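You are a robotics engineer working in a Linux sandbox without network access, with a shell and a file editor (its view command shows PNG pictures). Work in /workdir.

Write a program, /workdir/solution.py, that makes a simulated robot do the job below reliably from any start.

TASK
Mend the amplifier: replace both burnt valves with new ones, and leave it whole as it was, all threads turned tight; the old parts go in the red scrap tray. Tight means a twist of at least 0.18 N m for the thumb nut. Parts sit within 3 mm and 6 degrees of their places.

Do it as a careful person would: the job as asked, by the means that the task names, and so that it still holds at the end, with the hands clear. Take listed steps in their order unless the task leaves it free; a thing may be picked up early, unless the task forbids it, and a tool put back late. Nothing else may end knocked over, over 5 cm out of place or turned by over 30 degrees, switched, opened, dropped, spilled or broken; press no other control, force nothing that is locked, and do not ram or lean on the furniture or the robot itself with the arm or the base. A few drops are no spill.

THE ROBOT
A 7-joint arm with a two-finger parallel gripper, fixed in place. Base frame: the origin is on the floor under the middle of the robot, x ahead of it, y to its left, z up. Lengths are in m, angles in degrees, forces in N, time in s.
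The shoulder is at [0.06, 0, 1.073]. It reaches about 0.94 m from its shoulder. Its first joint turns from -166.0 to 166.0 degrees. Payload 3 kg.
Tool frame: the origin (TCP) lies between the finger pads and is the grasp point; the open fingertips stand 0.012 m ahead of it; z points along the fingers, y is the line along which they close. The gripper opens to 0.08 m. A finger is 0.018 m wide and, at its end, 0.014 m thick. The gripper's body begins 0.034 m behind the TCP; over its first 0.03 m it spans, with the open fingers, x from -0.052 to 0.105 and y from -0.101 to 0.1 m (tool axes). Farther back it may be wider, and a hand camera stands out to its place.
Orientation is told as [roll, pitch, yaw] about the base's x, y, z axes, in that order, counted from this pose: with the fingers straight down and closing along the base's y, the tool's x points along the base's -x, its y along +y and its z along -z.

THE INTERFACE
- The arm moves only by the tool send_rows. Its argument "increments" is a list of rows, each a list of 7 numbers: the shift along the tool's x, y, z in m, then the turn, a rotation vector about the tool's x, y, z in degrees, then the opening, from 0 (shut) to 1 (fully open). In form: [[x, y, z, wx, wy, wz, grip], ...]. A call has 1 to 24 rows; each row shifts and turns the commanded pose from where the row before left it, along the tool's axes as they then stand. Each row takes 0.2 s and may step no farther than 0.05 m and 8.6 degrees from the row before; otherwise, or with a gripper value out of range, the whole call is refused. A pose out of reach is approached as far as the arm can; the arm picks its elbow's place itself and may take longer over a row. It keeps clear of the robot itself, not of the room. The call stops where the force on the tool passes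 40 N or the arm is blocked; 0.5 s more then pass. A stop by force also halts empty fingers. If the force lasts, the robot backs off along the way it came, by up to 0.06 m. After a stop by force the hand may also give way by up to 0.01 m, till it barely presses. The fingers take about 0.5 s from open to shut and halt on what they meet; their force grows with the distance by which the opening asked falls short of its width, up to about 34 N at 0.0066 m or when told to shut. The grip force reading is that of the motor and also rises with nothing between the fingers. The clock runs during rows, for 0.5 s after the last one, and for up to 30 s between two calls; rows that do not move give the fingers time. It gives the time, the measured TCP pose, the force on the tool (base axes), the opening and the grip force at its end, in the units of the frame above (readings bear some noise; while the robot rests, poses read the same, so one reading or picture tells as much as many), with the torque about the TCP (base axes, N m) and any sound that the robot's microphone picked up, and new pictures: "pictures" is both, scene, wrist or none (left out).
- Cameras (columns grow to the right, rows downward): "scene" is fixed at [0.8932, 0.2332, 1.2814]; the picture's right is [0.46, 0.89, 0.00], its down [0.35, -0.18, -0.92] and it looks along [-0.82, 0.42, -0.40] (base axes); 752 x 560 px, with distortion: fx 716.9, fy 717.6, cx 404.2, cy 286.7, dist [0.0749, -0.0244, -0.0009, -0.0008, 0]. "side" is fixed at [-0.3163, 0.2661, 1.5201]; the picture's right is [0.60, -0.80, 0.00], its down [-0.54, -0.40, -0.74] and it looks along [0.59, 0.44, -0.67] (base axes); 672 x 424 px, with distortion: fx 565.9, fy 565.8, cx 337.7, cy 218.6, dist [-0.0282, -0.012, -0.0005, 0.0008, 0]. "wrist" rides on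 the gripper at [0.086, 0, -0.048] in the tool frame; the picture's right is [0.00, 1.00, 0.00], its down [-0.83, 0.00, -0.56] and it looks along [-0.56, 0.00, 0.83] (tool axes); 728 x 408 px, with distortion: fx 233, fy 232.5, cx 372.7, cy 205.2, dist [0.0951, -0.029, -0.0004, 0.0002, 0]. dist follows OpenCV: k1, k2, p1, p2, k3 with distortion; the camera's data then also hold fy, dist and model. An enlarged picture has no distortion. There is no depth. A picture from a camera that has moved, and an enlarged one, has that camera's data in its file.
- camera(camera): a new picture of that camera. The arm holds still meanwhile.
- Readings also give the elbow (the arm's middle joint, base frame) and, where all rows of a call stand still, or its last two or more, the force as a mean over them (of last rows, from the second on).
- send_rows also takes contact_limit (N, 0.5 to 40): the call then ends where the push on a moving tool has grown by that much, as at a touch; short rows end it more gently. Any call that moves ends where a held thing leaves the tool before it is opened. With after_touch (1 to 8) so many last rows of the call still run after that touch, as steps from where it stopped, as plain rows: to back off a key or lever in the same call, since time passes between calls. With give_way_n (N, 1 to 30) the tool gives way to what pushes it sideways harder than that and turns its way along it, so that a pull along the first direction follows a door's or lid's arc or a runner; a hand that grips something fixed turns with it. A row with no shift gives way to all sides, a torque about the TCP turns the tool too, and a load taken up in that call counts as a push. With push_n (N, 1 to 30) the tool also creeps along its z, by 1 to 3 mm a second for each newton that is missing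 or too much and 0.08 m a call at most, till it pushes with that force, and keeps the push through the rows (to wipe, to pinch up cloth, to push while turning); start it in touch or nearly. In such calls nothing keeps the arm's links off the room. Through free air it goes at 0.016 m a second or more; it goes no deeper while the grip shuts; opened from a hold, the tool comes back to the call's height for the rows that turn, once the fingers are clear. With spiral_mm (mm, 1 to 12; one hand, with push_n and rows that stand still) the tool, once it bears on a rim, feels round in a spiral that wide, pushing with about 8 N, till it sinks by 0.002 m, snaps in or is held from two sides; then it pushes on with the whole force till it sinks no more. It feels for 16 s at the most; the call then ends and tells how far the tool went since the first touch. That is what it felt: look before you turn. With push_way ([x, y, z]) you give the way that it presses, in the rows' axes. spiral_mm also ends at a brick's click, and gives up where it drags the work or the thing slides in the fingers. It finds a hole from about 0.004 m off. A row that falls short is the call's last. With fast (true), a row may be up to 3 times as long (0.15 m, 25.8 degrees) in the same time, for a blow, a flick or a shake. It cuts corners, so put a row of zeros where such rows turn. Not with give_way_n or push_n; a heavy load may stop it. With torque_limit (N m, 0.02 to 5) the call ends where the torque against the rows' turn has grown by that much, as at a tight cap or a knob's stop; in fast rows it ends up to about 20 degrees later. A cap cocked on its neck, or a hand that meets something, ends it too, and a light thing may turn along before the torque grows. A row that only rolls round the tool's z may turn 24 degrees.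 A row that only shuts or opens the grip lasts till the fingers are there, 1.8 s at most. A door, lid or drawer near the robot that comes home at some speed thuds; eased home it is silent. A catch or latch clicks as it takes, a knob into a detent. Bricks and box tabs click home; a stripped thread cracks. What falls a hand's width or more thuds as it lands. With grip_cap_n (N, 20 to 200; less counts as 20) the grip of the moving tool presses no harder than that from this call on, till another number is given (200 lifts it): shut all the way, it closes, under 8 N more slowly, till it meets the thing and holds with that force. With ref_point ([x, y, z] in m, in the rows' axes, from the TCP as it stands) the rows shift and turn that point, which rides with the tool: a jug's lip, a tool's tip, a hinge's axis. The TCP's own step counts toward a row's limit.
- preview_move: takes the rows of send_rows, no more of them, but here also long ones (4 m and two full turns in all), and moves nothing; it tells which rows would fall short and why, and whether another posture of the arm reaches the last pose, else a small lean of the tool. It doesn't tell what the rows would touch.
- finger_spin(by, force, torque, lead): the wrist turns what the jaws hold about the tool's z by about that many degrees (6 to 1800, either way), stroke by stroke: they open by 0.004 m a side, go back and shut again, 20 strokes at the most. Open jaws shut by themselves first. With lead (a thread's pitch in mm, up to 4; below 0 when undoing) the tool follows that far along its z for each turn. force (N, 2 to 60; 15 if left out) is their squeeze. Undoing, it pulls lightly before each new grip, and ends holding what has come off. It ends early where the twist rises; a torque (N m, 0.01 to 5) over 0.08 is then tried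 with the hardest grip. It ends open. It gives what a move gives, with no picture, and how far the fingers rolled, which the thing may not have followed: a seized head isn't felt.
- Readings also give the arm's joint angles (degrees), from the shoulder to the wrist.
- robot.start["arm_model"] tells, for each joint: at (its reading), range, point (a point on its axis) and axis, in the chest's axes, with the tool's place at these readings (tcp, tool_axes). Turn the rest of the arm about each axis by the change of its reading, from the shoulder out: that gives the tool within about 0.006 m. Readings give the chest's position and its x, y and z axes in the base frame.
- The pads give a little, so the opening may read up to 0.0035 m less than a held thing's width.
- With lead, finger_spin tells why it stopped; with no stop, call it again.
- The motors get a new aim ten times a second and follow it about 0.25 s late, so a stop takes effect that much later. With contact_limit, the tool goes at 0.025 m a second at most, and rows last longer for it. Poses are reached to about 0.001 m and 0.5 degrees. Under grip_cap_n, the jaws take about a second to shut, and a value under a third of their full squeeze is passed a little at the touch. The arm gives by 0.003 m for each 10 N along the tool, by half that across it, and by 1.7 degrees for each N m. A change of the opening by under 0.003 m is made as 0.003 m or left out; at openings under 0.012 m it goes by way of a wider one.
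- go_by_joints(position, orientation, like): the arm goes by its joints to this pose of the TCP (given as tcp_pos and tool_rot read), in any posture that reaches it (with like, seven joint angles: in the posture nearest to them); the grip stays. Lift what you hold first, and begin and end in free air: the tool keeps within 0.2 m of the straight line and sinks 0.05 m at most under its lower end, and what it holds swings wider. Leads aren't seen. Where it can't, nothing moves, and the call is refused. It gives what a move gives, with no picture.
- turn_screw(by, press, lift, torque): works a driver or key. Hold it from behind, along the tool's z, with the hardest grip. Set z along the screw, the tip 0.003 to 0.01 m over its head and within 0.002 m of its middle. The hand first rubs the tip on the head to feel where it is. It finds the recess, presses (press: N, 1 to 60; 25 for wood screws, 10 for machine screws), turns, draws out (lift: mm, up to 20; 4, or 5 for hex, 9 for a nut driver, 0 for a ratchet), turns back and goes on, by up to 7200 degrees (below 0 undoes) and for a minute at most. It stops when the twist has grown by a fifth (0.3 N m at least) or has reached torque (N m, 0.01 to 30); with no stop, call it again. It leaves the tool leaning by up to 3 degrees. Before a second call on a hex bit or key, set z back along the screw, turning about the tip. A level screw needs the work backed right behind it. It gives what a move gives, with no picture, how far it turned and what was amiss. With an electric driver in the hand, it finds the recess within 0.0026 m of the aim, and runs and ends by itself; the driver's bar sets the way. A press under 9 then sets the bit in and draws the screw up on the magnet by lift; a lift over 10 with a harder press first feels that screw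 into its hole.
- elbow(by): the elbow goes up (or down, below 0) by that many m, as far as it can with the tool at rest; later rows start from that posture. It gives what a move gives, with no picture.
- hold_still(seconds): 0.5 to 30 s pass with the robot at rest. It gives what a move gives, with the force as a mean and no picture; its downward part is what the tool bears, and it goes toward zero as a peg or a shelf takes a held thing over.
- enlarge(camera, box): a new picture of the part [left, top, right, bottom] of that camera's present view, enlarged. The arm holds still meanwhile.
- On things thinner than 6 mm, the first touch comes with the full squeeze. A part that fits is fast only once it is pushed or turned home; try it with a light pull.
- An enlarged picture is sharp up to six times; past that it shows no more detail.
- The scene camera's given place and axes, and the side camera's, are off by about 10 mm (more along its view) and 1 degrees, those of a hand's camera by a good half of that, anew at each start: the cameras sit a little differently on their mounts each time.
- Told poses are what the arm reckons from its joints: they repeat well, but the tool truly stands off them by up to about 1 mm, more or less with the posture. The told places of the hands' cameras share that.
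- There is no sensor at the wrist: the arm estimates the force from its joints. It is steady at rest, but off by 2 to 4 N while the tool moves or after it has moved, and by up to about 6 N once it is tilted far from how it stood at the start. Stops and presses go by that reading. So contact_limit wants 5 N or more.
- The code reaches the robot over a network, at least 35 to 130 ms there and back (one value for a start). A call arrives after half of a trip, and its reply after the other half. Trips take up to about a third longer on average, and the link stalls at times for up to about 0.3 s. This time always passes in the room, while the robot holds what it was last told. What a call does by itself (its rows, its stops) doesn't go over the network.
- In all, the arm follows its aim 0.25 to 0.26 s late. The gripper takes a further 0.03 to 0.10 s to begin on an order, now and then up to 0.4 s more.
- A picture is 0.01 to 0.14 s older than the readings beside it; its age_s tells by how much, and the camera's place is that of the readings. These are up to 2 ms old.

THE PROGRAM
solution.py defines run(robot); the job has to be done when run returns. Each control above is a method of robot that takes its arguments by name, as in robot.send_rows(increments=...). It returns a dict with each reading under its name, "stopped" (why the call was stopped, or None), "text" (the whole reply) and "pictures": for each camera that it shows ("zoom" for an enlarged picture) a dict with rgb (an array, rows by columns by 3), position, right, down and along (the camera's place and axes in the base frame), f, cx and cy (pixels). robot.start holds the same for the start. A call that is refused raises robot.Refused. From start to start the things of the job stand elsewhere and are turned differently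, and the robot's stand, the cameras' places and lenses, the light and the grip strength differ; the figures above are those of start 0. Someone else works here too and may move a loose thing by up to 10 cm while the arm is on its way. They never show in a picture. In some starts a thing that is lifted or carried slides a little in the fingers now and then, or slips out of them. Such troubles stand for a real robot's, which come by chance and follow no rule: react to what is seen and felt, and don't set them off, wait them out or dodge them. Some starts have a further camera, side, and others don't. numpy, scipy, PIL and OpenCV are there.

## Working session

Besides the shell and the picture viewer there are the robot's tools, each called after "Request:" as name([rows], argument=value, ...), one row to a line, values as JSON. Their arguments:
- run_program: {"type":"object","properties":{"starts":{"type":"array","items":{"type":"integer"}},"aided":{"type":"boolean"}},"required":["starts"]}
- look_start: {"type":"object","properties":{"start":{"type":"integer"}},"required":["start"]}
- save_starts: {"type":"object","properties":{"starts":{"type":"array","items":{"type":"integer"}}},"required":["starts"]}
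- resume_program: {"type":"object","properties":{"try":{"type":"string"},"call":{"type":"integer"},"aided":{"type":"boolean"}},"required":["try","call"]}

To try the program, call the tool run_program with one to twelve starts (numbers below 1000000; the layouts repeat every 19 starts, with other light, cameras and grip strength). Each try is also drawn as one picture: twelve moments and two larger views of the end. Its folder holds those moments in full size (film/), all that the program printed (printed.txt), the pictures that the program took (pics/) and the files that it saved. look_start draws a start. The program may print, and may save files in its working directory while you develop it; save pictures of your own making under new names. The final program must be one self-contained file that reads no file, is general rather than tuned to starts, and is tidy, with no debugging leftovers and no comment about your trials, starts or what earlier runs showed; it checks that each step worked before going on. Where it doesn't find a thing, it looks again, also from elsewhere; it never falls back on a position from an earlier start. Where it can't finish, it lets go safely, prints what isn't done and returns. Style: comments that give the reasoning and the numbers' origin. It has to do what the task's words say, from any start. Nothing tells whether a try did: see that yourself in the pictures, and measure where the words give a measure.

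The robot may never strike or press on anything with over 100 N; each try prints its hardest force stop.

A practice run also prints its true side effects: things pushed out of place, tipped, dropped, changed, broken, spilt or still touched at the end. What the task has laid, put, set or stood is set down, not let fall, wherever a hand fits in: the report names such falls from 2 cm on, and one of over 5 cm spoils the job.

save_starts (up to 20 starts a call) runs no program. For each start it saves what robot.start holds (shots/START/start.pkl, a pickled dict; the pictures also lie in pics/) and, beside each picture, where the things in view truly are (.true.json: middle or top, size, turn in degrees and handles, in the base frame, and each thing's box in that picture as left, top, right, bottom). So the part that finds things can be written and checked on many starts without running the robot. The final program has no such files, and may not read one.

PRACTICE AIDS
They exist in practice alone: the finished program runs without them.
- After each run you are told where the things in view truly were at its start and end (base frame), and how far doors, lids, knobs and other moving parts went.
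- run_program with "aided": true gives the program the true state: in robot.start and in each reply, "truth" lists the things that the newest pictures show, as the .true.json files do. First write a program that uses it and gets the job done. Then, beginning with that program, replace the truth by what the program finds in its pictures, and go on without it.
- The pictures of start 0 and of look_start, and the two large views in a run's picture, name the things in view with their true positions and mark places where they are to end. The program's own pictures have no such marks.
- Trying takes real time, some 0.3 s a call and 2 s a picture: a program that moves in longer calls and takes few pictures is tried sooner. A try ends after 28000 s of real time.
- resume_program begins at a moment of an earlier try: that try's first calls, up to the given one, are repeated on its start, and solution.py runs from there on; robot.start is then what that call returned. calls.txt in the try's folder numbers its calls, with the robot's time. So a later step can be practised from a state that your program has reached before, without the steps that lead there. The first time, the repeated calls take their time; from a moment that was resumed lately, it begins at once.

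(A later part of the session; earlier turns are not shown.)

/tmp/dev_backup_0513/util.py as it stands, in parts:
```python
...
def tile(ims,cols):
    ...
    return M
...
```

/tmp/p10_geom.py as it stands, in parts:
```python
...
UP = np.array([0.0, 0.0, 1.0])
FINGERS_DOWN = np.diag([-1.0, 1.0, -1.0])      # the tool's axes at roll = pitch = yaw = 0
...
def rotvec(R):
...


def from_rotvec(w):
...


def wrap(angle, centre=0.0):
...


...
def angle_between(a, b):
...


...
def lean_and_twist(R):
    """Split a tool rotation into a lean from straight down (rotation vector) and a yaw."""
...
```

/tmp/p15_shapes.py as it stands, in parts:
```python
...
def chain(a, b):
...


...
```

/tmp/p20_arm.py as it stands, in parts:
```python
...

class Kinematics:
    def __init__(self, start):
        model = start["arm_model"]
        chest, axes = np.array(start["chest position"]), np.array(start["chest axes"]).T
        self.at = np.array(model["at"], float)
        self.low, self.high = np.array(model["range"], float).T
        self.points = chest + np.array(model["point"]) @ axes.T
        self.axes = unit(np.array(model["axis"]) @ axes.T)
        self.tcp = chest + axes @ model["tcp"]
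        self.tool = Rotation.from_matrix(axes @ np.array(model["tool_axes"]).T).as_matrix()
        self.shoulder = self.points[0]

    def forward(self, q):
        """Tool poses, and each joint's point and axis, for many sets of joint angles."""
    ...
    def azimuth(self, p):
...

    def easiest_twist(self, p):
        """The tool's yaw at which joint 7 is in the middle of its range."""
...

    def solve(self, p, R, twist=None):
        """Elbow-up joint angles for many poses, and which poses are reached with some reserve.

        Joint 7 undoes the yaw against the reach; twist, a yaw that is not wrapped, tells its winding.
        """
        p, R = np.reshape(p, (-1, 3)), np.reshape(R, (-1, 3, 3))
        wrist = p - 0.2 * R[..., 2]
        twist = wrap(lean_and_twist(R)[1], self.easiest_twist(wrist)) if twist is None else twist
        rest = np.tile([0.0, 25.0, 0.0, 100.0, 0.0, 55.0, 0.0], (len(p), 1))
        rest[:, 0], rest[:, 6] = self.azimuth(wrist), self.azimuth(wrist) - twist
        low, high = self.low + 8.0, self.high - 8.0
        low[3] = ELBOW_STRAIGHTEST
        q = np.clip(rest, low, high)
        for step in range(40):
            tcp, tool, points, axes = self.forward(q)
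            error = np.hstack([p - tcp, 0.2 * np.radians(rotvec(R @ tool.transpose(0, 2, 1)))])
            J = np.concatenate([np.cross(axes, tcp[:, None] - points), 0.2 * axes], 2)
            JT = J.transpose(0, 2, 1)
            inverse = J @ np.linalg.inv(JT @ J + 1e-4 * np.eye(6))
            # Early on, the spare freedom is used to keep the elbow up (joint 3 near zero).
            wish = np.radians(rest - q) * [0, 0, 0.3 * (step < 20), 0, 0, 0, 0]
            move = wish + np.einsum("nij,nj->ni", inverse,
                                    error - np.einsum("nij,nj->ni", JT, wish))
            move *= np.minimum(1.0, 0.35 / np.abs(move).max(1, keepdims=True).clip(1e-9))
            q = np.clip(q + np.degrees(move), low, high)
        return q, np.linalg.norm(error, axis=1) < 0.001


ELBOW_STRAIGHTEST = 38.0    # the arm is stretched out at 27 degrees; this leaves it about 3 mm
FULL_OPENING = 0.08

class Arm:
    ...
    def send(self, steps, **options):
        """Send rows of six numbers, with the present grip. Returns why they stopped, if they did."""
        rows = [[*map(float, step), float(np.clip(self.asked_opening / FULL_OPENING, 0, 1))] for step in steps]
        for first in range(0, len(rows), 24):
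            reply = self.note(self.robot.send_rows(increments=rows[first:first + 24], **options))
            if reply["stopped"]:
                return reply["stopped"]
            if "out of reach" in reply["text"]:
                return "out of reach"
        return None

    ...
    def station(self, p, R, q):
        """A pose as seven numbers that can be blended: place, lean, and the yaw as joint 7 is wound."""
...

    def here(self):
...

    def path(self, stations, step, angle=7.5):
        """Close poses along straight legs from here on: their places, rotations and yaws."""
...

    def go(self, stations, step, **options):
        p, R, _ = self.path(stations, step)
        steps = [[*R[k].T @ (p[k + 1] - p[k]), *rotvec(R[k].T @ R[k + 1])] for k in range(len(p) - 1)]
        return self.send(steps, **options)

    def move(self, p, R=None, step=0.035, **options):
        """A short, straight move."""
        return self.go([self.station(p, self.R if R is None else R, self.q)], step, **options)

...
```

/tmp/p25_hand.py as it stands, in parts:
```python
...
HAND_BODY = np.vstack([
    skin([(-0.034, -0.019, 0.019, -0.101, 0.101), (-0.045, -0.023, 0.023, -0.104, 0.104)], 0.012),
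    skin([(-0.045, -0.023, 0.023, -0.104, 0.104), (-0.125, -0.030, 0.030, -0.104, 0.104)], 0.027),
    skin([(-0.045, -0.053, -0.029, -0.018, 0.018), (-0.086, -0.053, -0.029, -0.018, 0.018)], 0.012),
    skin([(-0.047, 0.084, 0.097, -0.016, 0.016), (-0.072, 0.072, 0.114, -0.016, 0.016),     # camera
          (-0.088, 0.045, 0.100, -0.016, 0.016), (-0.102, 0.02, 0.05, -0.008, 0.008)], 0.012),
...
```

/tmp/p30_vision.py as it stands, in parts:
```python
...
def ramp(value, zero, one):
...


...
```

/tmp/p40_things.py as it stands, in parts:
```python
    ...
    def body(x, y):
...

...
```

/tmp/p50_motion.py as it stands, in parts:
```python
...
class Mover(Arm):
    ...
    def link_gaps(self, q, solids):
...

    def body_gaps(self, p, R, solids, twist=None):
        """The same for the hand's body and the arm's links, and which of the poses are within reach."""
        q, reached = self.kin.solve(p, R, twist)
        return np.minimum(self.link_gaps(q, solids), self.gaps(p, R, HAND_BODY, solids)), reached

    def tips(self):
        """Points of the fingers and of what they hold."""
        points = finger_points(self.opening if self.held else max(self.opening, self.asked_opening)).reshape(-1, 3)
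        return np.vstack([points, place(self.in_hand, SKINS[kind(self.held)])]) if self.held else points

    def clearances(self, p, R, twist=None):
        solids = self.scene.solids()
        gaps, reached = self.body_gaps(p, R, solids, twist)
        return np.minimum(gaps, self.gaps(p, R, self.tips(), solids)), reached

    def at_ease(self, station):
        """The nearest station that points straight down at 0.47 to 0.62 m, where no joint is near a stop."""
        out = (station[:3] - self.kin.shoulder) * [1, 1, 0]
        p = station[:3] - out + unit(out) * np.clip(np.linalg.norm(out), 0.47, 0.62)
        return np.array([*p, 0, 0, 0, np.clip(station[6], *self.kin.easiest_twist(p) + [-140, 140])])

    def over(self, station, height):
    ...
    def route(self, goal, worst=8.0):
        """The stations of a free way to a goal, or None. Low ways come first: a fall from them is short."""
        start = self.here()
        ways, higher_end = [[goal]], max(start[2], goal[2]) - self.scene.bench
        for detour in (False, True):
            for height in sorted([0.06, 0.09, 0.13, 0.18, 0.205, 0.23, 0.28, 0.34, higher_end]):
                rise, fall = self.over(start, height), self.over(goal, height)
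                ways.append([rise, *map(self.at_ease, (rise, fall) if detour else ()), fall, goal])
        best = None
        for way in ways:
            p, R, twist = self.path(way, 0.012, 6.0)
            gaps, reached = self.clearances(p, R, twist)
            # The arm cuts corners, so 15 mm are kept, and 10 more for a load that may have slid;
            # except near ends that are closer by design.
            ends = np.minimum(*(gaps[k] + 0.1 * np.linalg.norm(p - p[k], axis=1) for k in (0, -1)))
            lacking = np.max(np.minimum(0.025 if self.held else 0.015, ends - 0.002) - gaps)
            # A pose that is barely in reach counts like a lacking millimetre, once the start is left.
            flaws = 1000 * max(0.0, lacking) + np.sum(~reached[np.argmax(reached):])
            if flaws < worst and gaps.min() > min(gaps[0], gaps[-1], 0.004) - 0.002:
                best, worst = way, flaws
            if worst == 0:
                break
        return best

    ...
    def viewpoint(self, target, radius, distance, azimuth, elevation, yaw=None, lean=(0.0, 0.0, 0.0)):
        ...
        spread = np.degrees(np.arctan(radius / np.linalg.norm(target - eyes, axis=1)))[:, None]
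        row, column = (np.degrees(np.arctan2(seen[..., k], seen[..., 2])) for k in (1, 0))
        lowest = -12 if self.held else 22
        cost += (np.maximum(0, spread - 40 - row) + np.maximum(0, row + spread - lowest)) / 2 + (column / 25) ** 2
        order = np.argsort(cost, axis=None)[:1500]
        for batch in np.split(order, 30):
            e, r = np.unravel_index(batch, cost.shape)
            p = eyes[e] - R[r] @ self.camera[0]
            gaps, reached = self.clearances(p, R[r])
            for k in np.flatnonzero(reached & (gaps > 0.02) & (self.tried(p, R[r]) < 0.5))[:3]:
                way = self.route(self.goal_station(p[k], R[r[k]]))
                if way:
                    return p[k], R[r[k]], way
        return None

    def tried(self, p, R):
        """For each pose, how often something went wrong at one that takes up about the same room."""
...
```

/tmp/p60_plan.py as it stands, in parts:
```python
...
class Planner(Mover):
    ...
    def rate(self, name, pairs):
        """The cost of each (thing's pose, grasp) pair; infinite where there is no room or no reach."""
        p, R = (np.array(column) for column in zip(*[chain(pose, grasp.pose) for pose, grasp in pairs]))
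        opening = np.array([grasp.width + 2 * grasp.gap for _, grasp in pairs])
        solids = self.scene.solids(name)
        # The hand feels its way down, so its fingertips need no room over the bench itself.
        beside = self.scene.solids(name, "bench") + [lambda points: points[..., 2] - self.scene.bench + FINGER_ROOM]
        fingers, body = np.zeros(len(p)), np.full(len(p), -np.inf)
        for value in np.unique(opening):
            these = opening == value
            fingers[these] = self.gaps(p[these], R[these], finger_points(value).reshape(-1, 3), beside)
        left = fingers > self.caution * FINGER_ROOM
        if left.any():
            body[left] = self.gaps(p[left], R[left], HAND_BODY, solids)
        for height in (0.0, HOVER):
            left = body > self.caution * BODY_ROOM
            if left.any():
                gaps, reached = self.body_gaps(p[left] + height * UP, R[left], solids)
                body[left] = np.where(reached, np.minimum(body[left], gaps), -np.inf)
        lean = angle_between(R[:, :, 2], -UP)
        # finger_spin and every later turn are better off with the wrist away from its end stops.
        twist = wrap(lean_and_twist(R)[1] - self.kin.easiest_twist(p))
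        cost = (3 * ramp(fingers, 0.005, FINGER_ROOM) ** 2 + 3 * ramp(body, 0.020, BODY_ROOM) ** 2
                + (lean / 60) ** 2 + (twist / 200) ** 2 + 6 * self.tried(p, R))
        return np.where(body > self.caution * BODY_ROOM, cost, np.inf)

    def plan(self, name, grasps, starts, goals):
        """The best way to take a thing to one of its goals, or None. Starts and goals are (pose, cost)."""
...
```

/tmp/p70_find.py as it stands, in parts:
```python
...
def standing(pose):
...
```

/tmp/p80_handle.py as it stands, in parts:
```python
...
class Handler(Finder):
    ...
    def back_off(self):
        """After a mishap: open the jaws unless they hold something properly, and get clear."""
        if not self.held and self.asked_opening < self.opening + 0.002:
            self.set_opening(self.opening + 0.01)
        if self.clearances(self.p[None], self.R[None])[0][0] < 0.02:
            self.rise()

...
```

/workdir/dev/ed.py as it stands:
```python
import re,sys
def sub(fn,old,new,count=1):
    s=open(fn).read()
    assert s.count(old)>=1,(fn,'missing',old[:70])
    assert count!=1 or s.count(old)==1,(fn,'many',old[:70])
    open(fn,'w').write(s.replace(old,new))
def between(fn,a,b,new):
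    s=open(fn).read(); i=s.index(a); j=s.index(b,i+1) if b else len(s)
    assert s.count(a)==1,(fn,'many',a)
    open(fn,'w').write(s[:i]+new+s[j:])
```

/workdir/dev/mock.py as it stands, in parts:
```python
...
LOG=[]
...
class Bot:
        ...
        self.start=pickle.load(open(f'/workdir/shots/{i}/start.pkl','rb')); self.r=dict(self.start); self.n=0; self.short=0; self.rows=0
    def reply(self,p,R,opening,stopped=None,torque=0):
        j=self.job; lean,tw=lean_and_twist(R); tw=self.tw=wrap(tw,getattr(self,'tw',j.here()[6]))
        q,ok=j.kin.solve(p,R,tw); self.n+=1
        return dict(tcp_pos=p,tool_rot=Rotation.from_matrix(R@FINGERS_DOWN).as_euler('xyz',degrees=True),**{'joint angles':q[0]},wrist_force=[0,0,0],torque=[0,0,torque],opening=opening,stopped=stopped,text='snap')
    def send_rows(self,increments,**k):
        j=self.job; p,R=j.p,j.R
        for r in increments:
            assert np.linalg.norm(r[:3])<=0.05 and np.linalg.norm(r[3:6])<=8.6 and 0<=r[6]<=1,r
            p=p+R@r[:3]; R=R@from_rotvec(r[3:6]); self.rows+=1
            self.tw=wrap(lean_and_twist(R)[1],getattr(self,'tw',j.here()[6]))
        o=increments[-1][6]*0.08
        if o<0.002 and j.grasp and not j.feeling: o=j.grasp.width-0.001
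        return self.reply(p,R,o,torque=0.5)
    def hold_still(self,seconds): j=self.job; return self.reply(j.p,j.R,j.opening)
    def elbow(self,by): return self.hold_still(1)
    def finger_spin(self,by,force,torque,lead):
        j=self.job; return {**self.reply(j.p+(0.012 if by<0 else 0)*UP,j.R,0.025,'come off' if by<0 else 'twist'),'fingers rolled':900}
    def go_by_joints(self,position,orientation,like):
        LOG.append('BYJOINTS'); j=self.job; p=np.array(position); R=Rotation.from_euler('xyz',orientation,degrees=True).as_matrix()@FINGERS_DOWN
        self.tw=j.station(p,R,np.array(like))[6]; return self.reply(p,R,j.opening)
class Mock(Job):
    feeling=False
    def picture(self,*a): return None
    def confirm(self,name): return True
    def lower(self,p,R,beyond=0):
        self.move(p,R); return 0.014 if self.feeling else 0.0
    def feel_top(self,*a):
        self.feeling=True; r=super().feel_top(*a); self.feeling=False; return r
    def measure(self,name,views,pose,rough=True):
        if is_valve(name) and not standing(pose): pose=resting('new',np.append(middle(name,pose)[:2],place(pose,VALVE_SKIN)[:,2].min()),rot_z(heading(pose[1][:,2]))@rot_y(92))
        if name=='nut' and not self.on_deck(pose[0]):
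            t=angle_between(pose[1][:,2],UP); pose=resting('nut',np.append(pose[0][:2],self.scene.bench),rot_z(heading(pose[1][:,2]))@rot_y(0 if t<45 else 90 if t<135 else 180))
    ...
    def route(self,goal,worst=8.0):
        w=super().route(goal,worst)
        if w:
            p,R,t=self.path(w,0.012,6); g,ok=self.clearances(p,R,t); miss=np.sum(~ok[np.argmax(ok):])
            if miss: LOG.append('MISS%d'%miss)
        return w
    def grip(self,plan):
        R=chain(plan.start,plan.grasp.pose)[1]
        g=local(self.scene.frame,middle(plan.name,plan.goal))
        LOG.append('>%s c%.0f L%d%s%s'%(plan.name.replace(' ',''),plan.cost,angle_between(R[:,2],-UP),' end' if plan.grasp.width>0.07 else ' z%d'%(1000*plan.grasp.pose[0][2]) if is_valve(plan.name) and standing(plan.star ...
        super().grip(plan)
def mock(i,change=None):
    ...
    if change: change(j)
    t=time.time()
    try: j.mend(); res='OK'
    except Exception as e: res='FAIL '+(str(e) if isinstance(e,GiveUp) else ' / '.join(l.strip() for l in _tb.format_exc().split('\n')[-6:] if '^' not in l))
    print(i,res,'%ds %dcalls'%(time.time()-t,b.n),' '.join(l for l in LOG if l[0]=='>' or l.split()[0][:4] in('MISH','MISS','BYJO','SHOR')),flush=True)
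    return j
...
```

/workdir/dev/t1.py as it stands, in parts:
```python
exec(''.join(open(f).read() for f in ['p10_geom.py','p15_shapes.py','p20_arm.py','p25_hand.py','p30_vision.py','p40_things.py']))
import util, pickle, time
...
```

```bash
cd /workdir/dev; python3 - <<'E'
from ed import *
between('p20_arm.py','''    def solve(self, p, R, twist=None):''','''ELBOW_STRAIGHTEST = 38.0''','''    def toward(self, q, p, R, wish=0.0):
        """One step of the joints toward tool poses, as near to the wished step as will do; and their errors."""
        tcp, tool, points, axes = self.forward(q)
        error = np.hstack([p - tcp, 0.2 * np.radians(rotvec(R @ tool.transpose(0, 2, 1)))])
        J = np.concatenate([np.cross(axes, tcp[:, None] - points), 0.2 * axes], 2)
        JT, wish = J.transpose(0, 2, 1), np.radians(wish + np.zeros_like(q))
        step = wish + (J @ np.linalg.solve(JT @ J + 1e-4 * np.eye(6), error[..., None] - JT @ wish[..., None]))[..., 0]
        step *= np.minimum(1.0, 0.35 / np.abs(step).max(1, keepdims=True).clip(1e-9))
        return q + np.degrees(step), np.linalg.norm(error, axis=1)

    def solve(self, p, R, twist=None):
        """Elbow-up joint angles for many poses, and which poses are reached with some reserve.

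        Joint 7 undoes the yaw against the reach; twist, a yaw that is not wrapped, tells its winding.
        """
        p, R = np.reshape(p, (-1, 3)), np.reshape(R, (-1, 3, 3))
        wrist = p - 0.2 * R[..., 2]
        twist = wrap(lean_and_twist(R)[1], self.easiest_twist(wrist)) if twist is None else twist
        rest = np.tile([0.0, 25.0, 0.0, 100.0, 0.0, 55.0, 0.0], (len(p), 1))
        rest[:, 0], rest[:, 6] = self.azimuth(wrist), self.azimuth(wrist) - twist
        q = np.clip(rest, *self.comfort)
        for step in range(40):
            # Early on, the spare freedom is used to keep the elbow up (joint 3 near zero).
            q, error = self.toward(q, p, R, (rest - q) * [0, 0, 0.3 * (step < 20), 0, 0, 0, 0])
            q = np.clip(q, *self.comfort)
        return q, error < 0.001

    def follow(self, q, p, R):
        """The joint angles along a path of close poses, and how hard each step is on the arm.

        The arm always makes the smallest joint move that will do. Where the wrist is nearly straight,
        that can still be a wild swing, which then winds it up against its stops.
        """
        track = [q[None]]
        for pose in zip(p[1:], R[1:]):
            track.append(self.toward(track[-1], *pose)[0])
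        track = np.concatenate(track)
        beyond = np.abs(track - np.clip(track, *self.comfort)).max(1)
        swing = np.abs(np.diff(track, axis=0, prepend=track[:1])).max(1)
        return track, np.maximum(0, beyond - max(beyond[0], 3.0)) / 5 + np.maximum(0, swing - 9.0) / 2


''')
sub('p20_arm.py','''        self.points = chest + np.array''','''        self.comfort = self.low + 8.0, self.high - 8.0
        self.comfort[0][3] = 38.0       # the elbow is straight at 27 degrees; this leaves about 3 mm of reach
        self.points = chest + np.array''')
sub('p20_arm.py','''ELBOW_STRAIGHTEST = 38.0    # the arm is stretched out at 27 degrees; this leaves it about 3 mm
''','')
between('p20_arm.py','''    def go(self, stations, step, **options):''','''    def move(self, p, R=None''','''    def pass_through(self, p, R, **options):
        """Move through close poses, of which the first is the present one."""
        steps = [[*R[k].T @ (p[k + 1] - p[k]), *rotvec(R[k].T @ R[k + 1])] for k in range(len(p) - 1)]
        return self.send(steps, **options)

    def go(self, stations, step, **options):
        return self.pass_through(*self.path(stations, step)[:2], **options)

''')
sub('p20_arm.py','''            if reply["stopped"]:
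                return reply["stopped"]
            if "out of reach" in reply["text"]:
                return "out of reach"
''','''            if "out of reach" in reply["text"] or "robot's body" in (reply["stopped"] or ""):
                return "out of reach"
            if reply["stopped"]:
                return reply["stopped"]
''')
between('p50_motion.py','''    def body_gaps(self''','''    def tips(self)''','''    def body_gaps(self, p, R, q, solids):
        """The same for the hand's body and the arm's links."""
        return np.minimum(self.link_gaps(q, solids), self.gaps(p, R, HAND_BODY, solids))

''')
between('p50_motion.py','''    def clearances(self''','''    def at_ease(self''','''    def clearances(self, p, R, q):
        solids = self.scene.solids()
        return np.minimum(self.body_gaps(p, R, q, solids), self.gaps(p, R, self.tips(), solids))

''')
sub('p50_motion.py','''            p, R, twist = self.path(way, 0.012, 6.0)
            gaps, reached = self.clearances(p, R, twist)
''','''            p, R, _ = self.path(way, 0.012, 6.0)
            q, strain = self.kin.follow(self.q, p, R)
            gaps = self.clearances(p, R, q)
''')
sub('p50_motion.py','''            # A pose that is barely in reach counts like a lacking millimetre, once the start is left.
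            flaws = 1000 * max(0.0, lacking) + np.sum(~reached[np.argmax(reached):])
''','''            flaws = 1000 * max(0.0, lacking) + strain.sum()
''')
sub('p50_motion.py','''            gaps, reached = self.clearances(p, R[r])
''','''            q, reached = self.kin.solve(p, R[r])
            gaps = self.clearances(p, R[r], q)
''')
sub('p60_plan.py','''                gaps, reached = self.body_gaps(p[left] + height * UP, R[left], solids)
''','''                q, reached = self.kin.solve(p[left] + height * UP, R[left])
                gaps = self.body_gaps(p[left] + height * UP, R[left], q, solids)
''')
sub('p80_handle.py','''self.clearances(self.p[None], self.R[None])[0][0] < 0.02''','''self.clearances(self.p[None], self.R[None], self.q[None])[0] < 0.02''')
# mock
between('mock.py','''    def reply(self,p,R''','''    def finger_spin''','''    def reply(self,p,R,opening,stopped=None,torque=0):
        self.n+=1
        return dict(tcp_pos=p,tool_rot=Rotation.from_matrix(R@FINGERS_DOWN).as_euler('xyz',degrees=True),**{'joint angles':self.q},wrist_force=[0,0,0],torque=[0,0,torque],opening=opening,stopped=stopped,text='snap')
    def send_rows(self,increments,**k):
        j=self.job; p,R=j.p,j.R; q=j.q[None]; over=0; fast=0
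        for r in increments:
            assert np.linalg.norm(r[:3])<=0.05 and np.linalg.norm(r[3:6])<=8.6 and 0<=r[6]<=1,r
            p=p+R@r[:3]; R=R@from_rotvec(r[3:6]); self.rows+=1; q0=q
            for _ in range(3):
                q=j.kin.toward(q,p,R)[0]
            fast=max(fast,np.abs(q-q0).max())
            for _ in range(30):
                c=np.clip(q,j.kin.low,j.kin.high)
                if np.abs(c-q).max()<0.3: break
                q=j.kin.toward(c,p,R,2*(c-q))[0]; over=max(over,np.abs(c-q).max())
            else: LOG.append('STUCK')
        if over>1: LOG.append('OVER%d'%over)
        if fast>20: LOG.append('FAST%d'%fast)
        self.q=q[0]
        o=increments[-1][6]*0.08
        if o<0.002 and j.grasp and not j.feeling: o=j.grasp.width-0.001
        return self.reply(p,R,o,torque=0.5)
    def hold_still(self,seconds): j=self.job; return self.reply(j.p,j.R,j.opening)
    def elbow(self,by):
        j=self.job; q=j.q[None]; t=j.kin.solve(j.p,j.R,j.here()[6])[0]
        for _ in range(40):
            n=j.kin.toward(q,j.p,j.R,np.clip(t-q,-8,8)*[0,0,1,0,0,0,0])[0]
            if np.any(n!=np.clip(n,j.kin.low,j.kin.high)): break
            q=n
        self.q=q[0]; return self.hold_still(1)
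''')
sub('mock.py','''self.tw=j.station(p,R,np.array(like))[6]; return''','''self.q=np.array(like); return''')
sub('mock.py','''g,ok=self.clearances(p,R,t); miss=np.sum(~ok[np.argmax(ok):])
            if miss: LOG''','''miss=self.kin.follow(self.q,p,R)[1].sum()
            if miss>1: LOG''')
sub('mock.py',"""in('MISH','MISS','BYJO','SHOR')""","""in('MISH','MISS','BYJO','SHOR','STUC','OVER','FAST')""")
E
grep -n "body_gaps\|clearances\|ELBOW_STR" p*.py; time ./mk mock.py 0 1 2 3 4 5 6 7 8 9
```

```text
p50_motion.py:59:    def body_gaps(self, p, R, q, solids):
p50_motion.py:68:    def clearances(self, p, R, q):
p50_motion.py:70:        return np.minimum(self.body_gaps(p, R, q, solids), self.gaps(p, R, self.tips(), solids))
p50_motion.py:96:            gaps = self.clearances(p, R, q)
p50_motion.py:239:            gaps = self.clearances(p, R[r], q)
p60_plan.py:118:                gaps = self.body_gaps(p[left] + height * UP, R[left], q, solids)
p80_handle.py:136:        if self.clearances(self.p[None], self.R[None], self.q[None])[0] < 0.02:
0 OK 28s 157calls >nut c0 L0 >bar c1 L0 >old0 c3 L39 z44 >old1 c4 L39 z44 MISS7 OVER2 >new0 c6 L1 end (105,-145) >new0 c3 L21 >new0 c3 L9 z44 >new1 c12 L32 end ! (104,-130) >new1 c3 L21 >new1 c3 L19 z44 >bar c1 L0 >nut c0 L0
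2 OK 32s 150calls >nut c0 L0 >bar c1 L0 >old0 c3 L39 z44 >old1 c4 L39 z44 >new1 c7 L1 end (90,-145) >new1 c3 L21 >new1 c3 L9 z44 >new0 c11 L28 ! (105,-145) >new0 c3 L21 >new0 c8 L9 z56 >bar c1 L0 >nut c0 L0
4 OK 27s 151calls >nut c0 L0 >bar c3 L0 >old0 c3 L39 z44 >old1 c3 L39 z44 >new0 c8 L6 (120,-115) >new0 c4 L21 >new0 c3 L19 z44 >new1 c11 L16 end (105,-100) >new1 c4 L21 >new1 c3 L9 z44 >bar c1 L0 >nut c0 L0
6 OK 29s 151calls >nut c0 L0 >bar c1 L0 >old0 c4 L39 z44 MISS17 FAST39 >old1 c3 L39 z44 >new1 c4 L1 (90,-130) >new1 c3 L21 MISS7 >new1 c2 L19 z44 >new0 c5 L1 end (105,-145) >new0 c3 L21 MISS2 FAST24 >new0 c3 L9 z44 >bar c1 L0 >nut c0 L0
8 OK 30s 151calls >nut c0 L0 >bar c2 L0 >old0 c3 L39 z44 >old1 c4 L39 z44 >new0 c2 L1 (105,-130) >new0 c3 L21 >new0 c3 L9 z44 >new1 c5 L12 (105,-130) >new1 c3 L21 >new1 c3 L19 z44 >bar c1 L0 >nut c0 L0
1 OK 78s 183calls >nut c0 L0 >bar c2 L0 >old0 c3 L39 z44 MISS2 FAST31 >old1 c4 L29 z44 >new1 c1 L1 (105,-130) >new1 c3 L21 >new1 c3 L9 z44 >holder c13 L7 ! (-14,-129) >holder c5 L0 (255,5) >new0 c16 L30 ! (120,-130) >new0 c3 L21 >new0 c3 L19 z44 >bar c1 L0 >nut c0 L0 >holder c3 L0 (253,51)
3 OK 27s 155calls >nut c0 L0 >bar c2 L0 >old0 c4 L29 z44 MISS4 FAST24 MISS5 FAST33 >old1 c4 L39 z44 >new1 c5 L1 (105,-130) >new1 c3 L21 >new1 c3 L19 z44 >new0 c11 L21 end ! (105,-130) >new0 c3 L21 >new0 c3 L19 z44 >bar c1 L0 >nut c0 L0
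5 OK 25s 157calls >nut c0 L0 >bar c1 L0 >old0 c4 L29 z44 >old1 c3 L39 z44 >new0 c3 L1 (90,-115) >new0 c3 L21 >new0 c2 L19 z44 >new1 c6 L1 end (74,-130) >new1 c3 L21 >new1 c3 L9 z44 >bar c1 L0 FAST21 >nut c0 L0
7 OK 14s 111calls >nut c0 L0 >bar c2 L0 >old0 c4 L39 z44 >old1 c3 L39 z44 >new1 c2 L19 z44 >new0 c7 L11 >new0 c3 L19 z44 >bar c1 L0 >nut c0 L0
9 OK 25s 157calls >nut c0 L0 >bar c1 L0 >old0 c4 L39 z44 OVER4 MISS7 FAST43 >old1 c3 L39 z44 >new1 c4 L11 (74,-130) >new1 c2 L21 >new1 c2 L19 z44 >new0 c6 L1 end (74,-130) >new0 c2 L21 >new0 c3 L19 z44 >bar c1 L0 FAST21 >nut c0 L0
real	2m51.735s
user	5m11.358s
sys	0m6.142s
```

```bash
cd /workdir/dev; python3 - <<'E'
from ed import *
sub('p60_plan.py','''        fingers, body = np.zeros(len(p)), np.full(len(p), -np.inf)
''','''        fingers, body, wrist = np.zeros(len(p)), np.full(len(p), -np.inf), np.zeros(len(p))
''')
sub('p60_plan.py','''                body[left] = np.where(reached, np.minimum(body[left], gaps), -np.inf)
''','''                body[left] = np.where(reached, np.minimum(body[left], gaps), -np.inf)
                # The wrist gets past straight smoothly only if the hand does not lean sideways too.
                wrist[left] += ramp(q[:, 5], 20, 5) * (0.2 + np.minimum(np.abs(q[:, 4]) / 45, 1.5) ** 2)
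''')
sub('p60_plan.py','''+ (twist / 200) ** 2 + 6 * self.tried(p, R))''','''+ (twist / 200) ** 2 + wrist + 6 * self.tried(p, R))''')
E
time ./mk mock.py 0 3 6 9 10 11 12 13 14 15 16 17 18 1
```

```text
0 OK 29s 150calls >nut c0 L0 >bar c1 L0 >old0 c3 L39 z44 >old1 c4 L29 z44 >new0 c7 L1 end (75,-145) >new0 c3 L21 >new0 c3 L9 z44 >new1 c13 L32 end ! (105,-145) >new1 c3 L21 >new1 c3 L19 z44 >bar c1 L0 >nut c0 L0
6 OK 30s 150calls >nut c0 L0 >bar c1 L0 >old0 c4 L39 z44 >old1 c5 L39 z50 >new1 c5 L1 (90,-130) >new1 c4 L21 MISS5 >new1 c2 L19 z44 >new0 c6 L1 end (105,-145) >new0 c4 L21 MISS1 FAST20 >new0 c3 L9 z44 >bar c1 L0 >nut c0 L0
10 OK 31s 149calls >nut c0 L0 >bar c1 L0 >old0 c4 L39 z44 >old1 c5 L39 z44 >new1 c3 L1 (75,-130) >new1 c3 L21 >new1 c3 L19 z44 >new0 c9 L1 end (74,-130) >new0 c3 L21 >new0 c3 L9 z44 >bar c1 L0 >nut c0 L0
12 OK 55s 272calls >nut c0 L0 >bar c2 L0 >old0 c3 L39 z44 >old1 c3 L39 z44 OVER1 MISS5 OVER1 >new1 c6 L1 end (90,-145) OVER1 MISS4 OVER1 >new1 c3 L21 MISS44 OVER4 OVER1 MISS4 STUCK STUCK STUCK OVER1 >new1 c3 L19 z44 MISS3 STUCK STUCK OVER1 OVER1 MISS16 STUCK STUCK STUCK STUCK STUCK STUCK OVER7 STUCK STUCK OVER7 STUCK OVER7 STUCK OVER7 STUCK STUCK STUCK STUCK OVER7 >holder c5 L0 ! (270,5) STUCK OVER3 OVER1 OVER1 >new0 c10 L8 end ! (90,-145) MISS2 STUCK STUCK OVER3 STUCK STUCK OVER4 STUCK OVER4 STUCK STUCK STUCK STUCK OVER3 STUCK STUCK STUCK OVER3 >new0 c3 L21 MISS18 OVER1 OVER1 OVER1 >new0 c3 L19 z44 OVER1 MISS16 OVER1 OVER1 >bar c1 L0 OVER1 MISS5 STUCK STUCK OVER5 OVER1 >nut c0 L0 MISS23 OVER2 >holder c1 L0 (275,51) MISS4 OVER2 OVER1 OVER1 MISS1 OVER1
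14 OK 25s 150calls >nut c0 L0 >bar c2 L0 >old0 c3 L39 z44 MISS1 >old1 c4 L39 z44 >new0 c6 L1 end (105,-145) >new0 c3 L21 >new0 c2 L19 z44 >new1 c10 L23 end (105,-130) >new1 c3 L21 >new1 c3 L9 z44 >bar c1 L0 FAST20 >nut c0 L0
16 OK 33s 148calls >nut c0 L0 >bar c2 L0 >old0 c4 L29 z44 >old1 c4 L39 z44 >new1 c3 L1 (105,-130) >new1 c4 L21 >new1 c2 L19 z44 >new0 c5 L1 end (105,-145) >new0 c3 L21 >new0 c3 L9 z44 >bar c1 L0 >nut c0 L0
18 OK 22s 140calls >nut c0 L0 >bar c2 L0 >old0 c3 L39 z44 >old1 c5 L29 z50 >new1 c4 L21 >new1 c3 L19 z44 >new0 c11 L24 end ! (105,-145) >new0 c3 L21 >new0 c3 L19 z44 >bar c1 L0 >nut c0 L0
3 OK 29s 155calls >nut c0 L0 >bar c2 L0 >old0 c4 L39 z44 >old1 c4 L29 z44 >new1 c6 L1 (105,-130) >new1 c3 L21 >new1 c3 L19 z44 >new0 c12 L21 end ! (105,-130) >new0 c3 L21 >new0 c3 L19 z44 >bar c1 L0 >nut c0 L0
9 OK 29s 159calls >nut c0 L0 >bar c1 L0 >old0 c4 L39 z44 >old1 c4 L39 z44 >new1 c4 L1 (104,-130) >new1 c4 L21 >new1 c2 L19 z44 >new0 c7 L1 end (74,-130) >new0 c3 L21 >new0 c3 L9 z44 >bar c1 L0 FAST21 >nut c0 L0
11 OK 36s 136calls >nut c0 L0 >bar c1 L0 >old0 c4 L39 z44 >old1 c5 L19 z50 >new1 c3 L12 (75,-130) >new1 c4 L21 >new1 c3 L19 z44 >new0 c7 L22 >new0 c3 L9 z44 >bar c1 L0 >nut c0 L0
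13 OK 85s 160calls >nut c0 L0 >bar c2 L0 >old0 c4 L29 z44 >old1 c4 L39 z44 >new1 c8 L1 end (75,-144) MISS1 >new1 c5 L32 MISS276 STUCK STUCK STUCK STUCK STUCK STUCK STUCK STUCK STUCK STUCK STUCK STUCK STUCK OVER20 FAST60 STUCK STUCK STUCK OVER20 STUCK STUCK OVER20 STUCK OVER20 STUCK STUCK STUCK STUCK OVER20 STUCK STUCK STUCK STUCK STUCK STUCK STUCK STUCK STUCK STUCK OVER20 BYJOINTS >new1 c3 L9 z44 >new0 c9 L10 end (75,-144) >new0 c5 L32 MISS7 MISS276 STUCK STUCK STUCK STUCK STUCK STUCK STUCK STUCK STUCK STUCK STUCK STUCK STUCK OVER20 FAST60 STUCK STUCK STUCK OVER20 STUCK STUCK OVER20 STUCK OVER20 STUCK STUCK STUCK STUCK OVER20 STUCK STUCK STUCK STUCK STUCK STUCK STUCK STUCK STUCK STUCK OVER20 BYJOINTS >new0 c3 L19 z44 >bar c1 L0 >nut c0 L0
15 OK 43s 169calls >nut c0 L0 >bar c1 L0 >old0 c4 L39 z44 >old1 c4 L39 z44 >new1 c7 L8 end (89,-145) >new1 c4 L21 >new1 c2 L9 z44 >holder c6 L14 (345,5) >new0 c6 L12 (90,-130) >new0 c3 L21 >new0 c3 L9 z44 >bar c1 L0 >nut c0 L0 >holder c0 L0 (237,22)
17 OK 60s 177calls >nut c0 L0 >bar c2 L0 >old0 c4 L39 z44 FAST20 >old1 c5 L19 z44 >new0 c10 L8 end (105,-144) >new0 c6 L32 STUCK STUCK STUCK STUCK STUCK STUCK STUCK STUCK STUCK OVER20 STUCK STUCK OVER20 STUCK STUCK OVER20 MISS5 STUCK STUCK STUCK STUCK OVER20 STUCK STUCK STUCK STUCK OVER20 >new0 c3 L9 z44 STUCK STUCK STUCK STUCK STUCK STUCK STUCK STUCK STUCK OVER18 STUCK STUCK OVER7 STUCK OVER5 STUCK STUCK STUCK STUCK OVER9 MISS205 STUCK STUCK STUCK STUCK STUCK STUCK STUCK STUCK STUCK STUCK STUCK STUCK STUCK STUCK STUCK STUCK STUCK STUCK STUCK STUCK STUCK STUCK STUCK STUCK OVER20 FAST38 STUCK STUCK OVER20 FAST31 STUCK OVER20 FAST29 STUCK OVER20 FAST29 STUCK STUCK STUCK STUCK OVER20 FAST32 >new1 c9 L1 end (105,-144) MISS144 STUCK STUCK STUCK STUCK STUCK STUCK STUCK STUCK STUCK STUCK STUCK STUCK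 STUCK STUCK STUCK STUCK OVER20 FAST27 STUCK STUCK OVER19 STUCK OVER18 STUCK STUCK STUCK STUCK OVER20 MISS9 STUCK STUCK STUCK STUCK STUCK STUCK STUCK STUCK STUCK STUCK STUCK STUCK STUCK STUCK STUCK OVER17 STUCK STUCK OVER14 STUCK OVER8 STUCK STUCK STUCK STUCK OVER17 MISS5 STUCK STUCK STUCK OVER20 STUCK STUCK STUCK STUCK STUCK STUCK STUCK STUCK STUCK OVER20 FAST58 BYJOINTS >new1 c6 L32 MISS1 MISS3 MISS7 OVER1 >new1 c3 L9 z44 >bar c1 L0 >nut c0 L0
1 OK 83s 180calls >nut c0 L0 >bar c2 L0 >old0 c3 L39 z50 >old1 c4 L29 z44 >new1 c2 L1 (105,-130) >new1 c3 L21 >new1 c3 L9 z44 >holder c13 L7 ! (-14,-129) >holder c5 L0 (255,5) >new0 c16 L30 ! (120,-130) >new0 c4 L21 >new0 c3 L9 z44 >bar c1 L0 >nut c0 L0 >holder c3 L0 (253,51)
real	6m8.067s
user	9m39.617s
sys	0m10.488s
```

```bash
cd /workdir/dev; cat > t63.py <<'E'
from mock import *
np.set_printoptions(linewidth=200,suppress=True)
class Stop(BaseException): pass
_r=Mock.route; CASES=[]
def route(self,goal,worst=8.0):
    w=_r(self,goal,worst)
    if w and worst>100:
        p,R,t=self.path(w,0.012,6); q,s=self.kin.follow(self.q,p,R)
        CASES.append((self.i,self.p,self.R,self.q,goal,dict(self.scene.poses),self.held,self.in_hand,self.opening,self.asked_opening,s.sum()))
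        if s.sum()>4:
            print(self.i,'held',self.held,'strain',s.sum(),len(w)); print(' here',self.here().round(2),'\n goal',goal.round(2),'az',self.kin.azimuth(goal[:3]).round(),'\n solve',self.kin.solve(p[-1],R[-1],t[-1])[0].round())
            print(np.c_[q.round(),s.round(1)][::max(1,len(q)//9)]); print(q[-1].round())
            if s.sum()>30: raise Stop
    return w
Mock.route=route
for i in map(int,sys.argv[1:]):
    try: mock(i)
    except Stop: pass
E
./mk t63.py 13 17 12 | cut -c1-200
```

```text
13 held new 1 strain 276.4331971084947 3
 here [  0.27   0.34   0.8   30.91   8.28  -0.   105.  ] 
 goal [  0.55   0.36   0.85  41.68  43.16  -0.   -44.  ] az 36.0 
 solve [[20. 43.  1. 95. 52. 82. 38.]]
[[  29.    27.     3.   151.   -74.   -30.     1.     0. ]
 [  27.    19.     4.   149.   -92.   -29.    22.     0. ]
 [  29.    26.    -1.   137.  -107.   -36.    55.     1.2]
 [  32.    32.    -6.   127.  -113.   -45.    81.     3. ]
 [  34.    39.   -11.   116.  -115.   -55.   105.     4.9]
 [  35.    47.   -14.   103.  -116.   -65.   129.     6.9]
 [  35.    56.   -17.    90.  -116.   -74.   153.     8.8]
 [  34.    66.   -20.    72.  -114.   -85.   179.    12.6]
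 [  30.    81.   -21.    42.  -109.   -96.   212.    19.9]]
[  27.   91.  -24.   23. -104. -101.  231.]
12 held new 1 strain 44.827132081938444 5
 here [  0.44   0.23   0.8   15.56 -15.56   0.    45.  ] 
 goal [  0.75   0.22   0.86  67.61  18.12  -0.   -75.  ] az 18.0 
 solve [[ 2. 61.  2. 68. 66. 86. 51.]]
[[ 108.   -93.  -108.   150.  -120.    66.    39.     0. ]
 [ 107.   -91.   -90.   154.  -104.    73.    37.     0. ]
 [ 109.   -90.   -72.   151.   -88.    81.    36.     0. ]
 [ 123.   -78.   -64.   132.   -67.    96.    34.     0. ]
 [ 126.   -68.   -72.   117.   -62.    95.    69.     0. ]
 [ 130.   -61.   -81.   104.   -59.    91.   109.     0. ]
 [ 134.   -73.   -83.    89.   -48.    82.   119.     1.1]
 [ 141.   -96.   -78.    74.   -33.    76.   106.     0.4]
 [ 140.  -103.   -84.    75.   -36.    74.    99.     1.8]]
[ 142. -108.  -88.   70.  -38.   73.   92.]
17 held new 0 strain 205.3782530145385 3
 here [  0.49   0.32   0.85  -1.87  -9.82   0.   169.23] 
 goal [  0.22   0.54   0.89 -10.    -0.     0.    90.  ] az 74.0 
 solve [[ 75.  21.  -0. 117.  -3.  52. -13.]]
[[-121.   -42.   153.    93.  -165.   -42.    39.     0. ]
 [-119.   -37.   151.    93.  -167.   -48.    40.     1.1]
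 [-118.   -33.   149.    90.  -169.   -54.    41.     2.4]
 [-110.   -34.   146.    91.  -167.   -57.    59.     2.9]
 [-102.   -36.   143.    90.  -165.   -60.    77.     3.5]
 [ -95.   -39.   141.    87.  -162.   -64.    94.     4.4]
 [ -90.   -43.   139.    82.  -158.   -69.   111.     5.4]
 [ -86.   -49.   137.    74.  -154.   -75.   129.     6.6]
 [ -84.   -56.   136.    62.  -149.   -83.   147.     8.1]
 [ -85.   -59.   138.    65.  -148.   -77.   146.     7. ]]
[ -85.  -61.  138.   65. -147.  -75.  146.]
```

```bash
cd /workdir/dev; python3 - <<'E'
from ed import *
sub('p60_plan.py','''(0.2 + np.minimum(np.abs(q[:, 4]) / 45, 1.5) ** 2)''','''(0.2 + (q[:, 4] / 30) ** 2)''')
sub('t63.py','if s.sum()>4:','if s.sum()>3:')
E
./mk t63.py 13 17 12 6 | cut -c1-330
```

```text
13 held new 1 strain 269.638613772889 3
 here [  0.27   0.34   0.8   30.91   8.28  -0.   105.  ] 
 goal [  0.55   0.36   0.85  41.68  43.16  -0.   -44.  ] az 36.0 
 solve [[20. 43.  1. 95. 52. 82. 38.]]
[[ -13.    40.    45.   140.  -131.    -6.    49.     0. ]
 [ -11.    29.    45.   142.  -127.   -14.    52.     0. ]
 [   3.    29.    27.   134.  -125.   -26.    69.     0. ]
 [  12.    34.    16.   124.  -127.   -37.    92.     1.8]
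 [  18.    40.     8.   114.  -128.   -47.   114.     3.9]
 [  22.    46.     2.   102.  -128.   -58.   136.     5.9]
 [  25.    54.    -3.    88.  -126.   -68.   159.     8.9]
 [  26.    64.    -7.    71.  -124.   -79.   183.    13.8]
 [  26.    81.   -11.    41.  -119.   -93.   214.    20.8]]
[  25.   91.  -15.   21. -113. -100.  233.]
12 OK 52s 169calls >nut c0 L0 >bar c2 L0 >old0 c4 L29 z44 >old1 c3 L39 z44 >new1 c6 L1 end (90,-145) >new1 c4 L21 FAST22 >new1 c3 L19 z44 >holder c5 L0 ! (270,5) >new0 c10 L8 end ! (90,-145) >new0 c3 L21 >new0 c3 L19 z44 >bar c1 L0 >nut c0 L0 >holder c0 L0 (275,51)
17 held None strain 9.476666789857767 5
 here [  0.52   0.29   0.86  -0.     0.     0.   120.  ] 
 goal [  0.49   0.32   0.85 -19.65   3.74   0.    79.23] az 37.0 
 solve [[ 40.  25.  -0. 117. -15.  55. -29.]]
[[-137.   -45.   163.    83.  -165.   -53.    82.     0. ]
 [-136.   -46.   162.    84.  -164.   -52.    87.     0. ]
 [-134.   -46.   161.    85.  -162.   -52.    93.     0. ]
 [-133.   -46.   159.    85.  -161.   -52.    98.     0. ]
 [-131.   -46.   158.    85.  -160.   -52.   104.     0. ]
 [-130.   -47.   157.    86.  -159.   -52.   109.     0. ]
 [-128.   -47.   155.    86.  -157.   -52.   115.     0. ]
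 [-127.   -47.   154.    86.  -156.   -52.   120.     0. ]
 [-124.   -50.   151.    82.  -159.   -57.   124.     0.8]
 [-123.   -54.   150.    77.  -161.   -62.   127.     1.8]
 [-122.   -58.   148.    71.  -162.   -67.   130.     2.9]
 [-122.   -63.   147.    66.  -164.   -73.   132.     4. ]]
[-122.  -63.  147.   66. -164.  -73.  132.]
17 held new 0 strain 171.47113592089883 1
 here [  0.49   0.32   0.85 -19.65   3.74   0.    79.23] 
 goal [ 0.27  0.49  0.89  0.   20.   -0.    0.  ] az 67.0 
 solve [[ 62.  17.   0. 124.  23.  51.  46.]]
[[-111.   -64.   127.    62.  -151.   -53.   122.     0. ]
 [-112.   -66.   131.    69.  -147.   -76.   130.     4.6]
 [-110.   -65.   131.    71.  -145.   -76.   136.     4.6]
 [-108.   -64.   131.    74.  -142.   -76.   143.     4.6]
 [-106.   -63.   130.    76.  -140.   -77.   149.     4.7]
 [-104.   -62.   130.    77.  -138.   -77.   156.     4.8]
 [-101.   -62.   130.    79.  -135.   -77.   162.     4.9]
 [ -99.   -61.   129.    80.  -133.   -78.   169.     6. ]
 [ -97.   -61.   129.    81.  -131.   -78.   176.     7.4]
 [ -95.   -60.   129.    82.  -128.   -79.   183.     8.8]
 [ -93.   -60.   128.    83.  -126.   -79.   190.    10.2]
 [ -92.   -59.   128.    83.  -123.   -79.   197.    11.7]
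 [ -90.   -59.   128.    84.  -121.   -80.   205.    13.1]]
[ -90.  -59.  128.   84. -121.  -80.  205.]
6 held new 1 strain 5.796857052570041 5
 here [  0.2    0.41   0.8   15.56 -15.56   0.    45.  ] 
 goal [  0.5    0.4    0.86  35.    60.62  -0.   -30.  ] az 42.0 
 solve [[25. 50.  1. 85. 51. 97. 36.]]
[[115.  24. -40. 158. -11. -15.  46.   0.]
 [138.  13. -63. 161.  -7.  -6.  39.   0.]
 [105.  12. -33. 143.  14.  28.  18.   0.]
 [101.  15. -36. 140.  18.  30.  23.   0.]
 [ 97.  19. -39. 135.  22.  32.  29.   0.]
 [ 93.  24. -40. 129.  27.  35.  35.   0.]
 [ 88.  29. -42. 122.  31.  39.  43.   0.]
 [ 80.  34. -40. 114.  38.  47.  46.   0.]
 [ 60.  38. -30. 102.  51.  74.  34.   0.]
 [ 43.  49. -22.  87.  61. 101.  31.   0.]]
[ 40.  52. -20.  84.  63. 106.  31.]
6 OK 30s 150calls >nut c0 L0 >bar c1 L0 >old0 c4 L39 z44 >old1 c5 L39 z50 >new1 c5 L1 (90,-130) >new1 c4 L21 MISS5 >new1 c2 L19 z44 >new0 c6 L1 end (105,-145) >new0 c4 L21 MISS1 FAST20 >new0 c3 L9 z44 >bar c1 L0 >nut c0 L0
```

```bash
cd /workdir/dev; python3 - <<'E'
from ed import *
between('p60_plan.py','''                # The wrist gets past straight smoothly''','''        lean = angle_between(R[:, :, 2], -UP)''','''                wrist[left] += 3 * ramp(wrist_bend(q), 15, -5)
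''')
sub('p20_arm.py','''class Kinematics:''','''def wrist_bend(q):
    """How far the hand is bent down from the forearm. Past straight, the wrist is apt to flip over."""
    return q[..., 5] * np.cos(np.radians(q[..., 4]))


class Kinematics:''')
sub('p50_motion.py','''np.flatnonzero(reached & (gaps > 0.02) & ''','''np.flatnonzero(reached & (wrist_bend(q) > 10) & (gaps > 0.02) & ''')
sub('mock.py','''        LOG.append('>%s c%.0f L%d%s%s'%(''','''        bend=[wrist_bend(self.kin.solve(*chain(x,plan.grasp.pose))[0][0]) for x in (plan.start,plan.goal)]
        LOG.append('>%s c%.0f L%d%s%s'%(''')
sub('mock.py','''and not standing(plan.goal) else ''))''','''and not standing(plan.goal) else '')+(' B%d/%d'%tuple(bend) if min(bend)<12 else ''))''')
E
time ./mk mock.py 13 17 12 6 0 1 2 3 4 5 7 8 9 10 11 14 15 16 18 | sed 's/>nut c0 L0//g; s/>bar c[0-9] L0//g; s/ z44//g; s/\(STUCK \)\+/STUCK /g' | cut -c1-330
```

```text
13 OK 40s 147calls   >old0 c4 L39 >old1 c5 L19 >new1 c13 L1 end (105,-144) >new1 c9 L21 B-2/49 >new1 c3 L9 >new0 c14 L10 end (105,-144) >new0 c9 L21 B-2/49 >new0 c3 L19  
12 OK 50s 169calls   B39/8 >old0 c4 L29 MISS1 >old1 c4 L19 >new1 c9 L1 end (75,-129) B48/11 >new1 c5 L41 B8/25 >new1 c3 L19 >holder c5 L0 ! (270,5) >new0 c16 L8 end ! (105,-115) >new0 c9 L21 B-20/56 >new0 c3 L19  B8/39  >holder c0 L0 (275,51)
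0 OK 30s 151calls   >old0 c4 L29 >old1 c4 L29 >new0 c7 L1 end (75,-145) >new0 c3 L21 >new0 c3 L9 >new1 c13 L32 end ! (75,-145) >new1 c3 L21 >new1 c3 L19  
2 OK 33s 147calls   >old0 c3 L39 >old1 c4 L29 MISS1 >new1 c7 L1 end (105,-145) >new1 c4 L21 >new1 c3 L9 >new0 c16 L28 ! (105,-130) >new0 c8 L11 B9/12 >new0 c5 L0 z49  
4 OK 31s 148calls   >old0 c4 L39 >old1 c5 L29 z50 >new0 c13 L9 (104,-115) >new0 c8 L11 B9/15 >new0 c3 L19 >new1 c16 L16 end (105,-100) >new1 c8 L11 B7/15 >new1 c4 L9  
7 OK 15s 110calls   >old0 c4 L39 >old1 c5 L19 >new1 c2 L19 >new0 c9 L11 B6/33 >new0 c3 L19  
9 OK 30s 150calls   >old0 c4 L39 >old1 c4 L19 >new1 c10 L1 (104,-130) >new1 c11 L21 B-21/38 MISS6 FAST21 >new1 c2 L19 >new0 c12 L1 end (74,-130) >new0 c9 L21 B-18/58 >new0 c3 L9  FAST21 
11 OK 45s 149calls   >old0 c4 L39 >old1 c4 L19 >new1 c4 L12 (75,-130) >new1 c6 L21 B8/26 >new1 c3 L19 >new0 c5 L6 (75,-130) >new0 c5 L21 B8/26 >new0 c3 L9  
15 OK 43s 172calls   >old0 c4 L39 >old1 c5 L19 z50 >new1 c10 L8 end (90,-145) >new1 c6 L13 >new1 c2 L9 >holder c7 L14 (345,5) >new0 c6 L12 (90,-130) >new0 c3 L21 >new0 c3 L9   >holder c0 L0 (237,22)
18 OK 33s 151calls   >old0 c3 L39 >old1 c5 L29 z50 >new1 c2 L11 (105,-144) >new1 c4 L21 >new1 c3 L19 >new0 c11 L24 end ! (105,-144) >new0 c4 L21 >new0 c3 L19  
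17 OK 31s 152calls   B35/11 >old0 c4 L39 FAST20 >old1 c5 L19 >new0 c15 L8 end (105,-144) >new0 c11 L21 B-22/36 >new0 c3 L9 >new1 c15 L1 end (105,-144) >new1 c11 L21 B-6/65 >new1 c3 L9  B11/35 >nut c1 L0
6 OK 32s 151calls   >old0 c4 L39 >old1 c5 L19 >new1 c10 L1 (90,-115) >new1 c9 L21 B-20/60 >new1 c2 L19 >new0 c13 L1 end (90,-145) B19/6 >new0 c9 L21 B-22/60 MISS3 >new0 c3 L9  
1 OK 81s 181calls   >old0 c4 L29 >old1 c4 L39 B11/83 >new1 c3 L1 (90,-144) >new1 c3 L21 >new1 c3 L9 >holder c13 L7 ! (-14,-129) >holder c5 L0 (255,5) >new0 c22 L30 ! (120,-130) >new0 c11 L21 B-9/26 >new0 c3 L9   >holder c3 L0 (253,51)
3 OK 30s 151calls   B39/9 >old0 c4 L39 >old1 c6 L29 B8/52 >new1 c9 L1 (105,-144) B55/9 >new1 c5 L21 B7/32 >new1 c3 L19 >new0 c16 L21 end ! (90,-129) B22/6 >new0 c5 L21 B7/32 >new0 c3 L19  B9/39 
5 OK 30s 150calls   >old0 c4 L29 >old1 c4 L19 >new0 c8 L1 (90,-115) >new0 c8 L22 B5/18 >new0 c2 L19 >new1 c12 L1 end (74,-130) >new1 c9 L21 B-18/17 >new1 c3 L9  FAST21 
8 OK 35s 153calls   >old0 c3 L39 z50 >old1 c4 L29 >new0 c4 L1 (90,-144) >new0 c3 L21 B10/20 >new0 c3 L9 >new1 c7 L12 (90,-144) >new1 c3 L21 B10/20 >new1 c3 L19  
10 OK 32s 148calls   >old0 c4 L39 >old1 c5 L19 >new1 c4 L1 (74,-130) >new1 c4 L21 B10/66 >new1 c3 L19 >new0 c10 L1 end (74,-130) >new0 c4 L21 B10/66 >new0 c3 L9  
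14 OK 26s 148calls   >old0 c4 L39 z50 >old1 c5 L29 z50 >new0 c7 L1 end (105,-129) >new0 c5 L21 >new0 c2 L19 >new1 c12 L23 end (75,-144) >new1 c4 L21 B9/30 >new1 c3 L9  FAST20 
16 OK 28s 135calls   >old0 c4 L29 >old1 c5 L29 B10/54 >new1 c10 L11 >new1 c2 L19 >new0 c8 L1 end (75,-144) >new0 c5 L21 B6/40 >new0 c3 L9  
real	5m55.291s
user	11m3.843s
sys	0m12.526s
```

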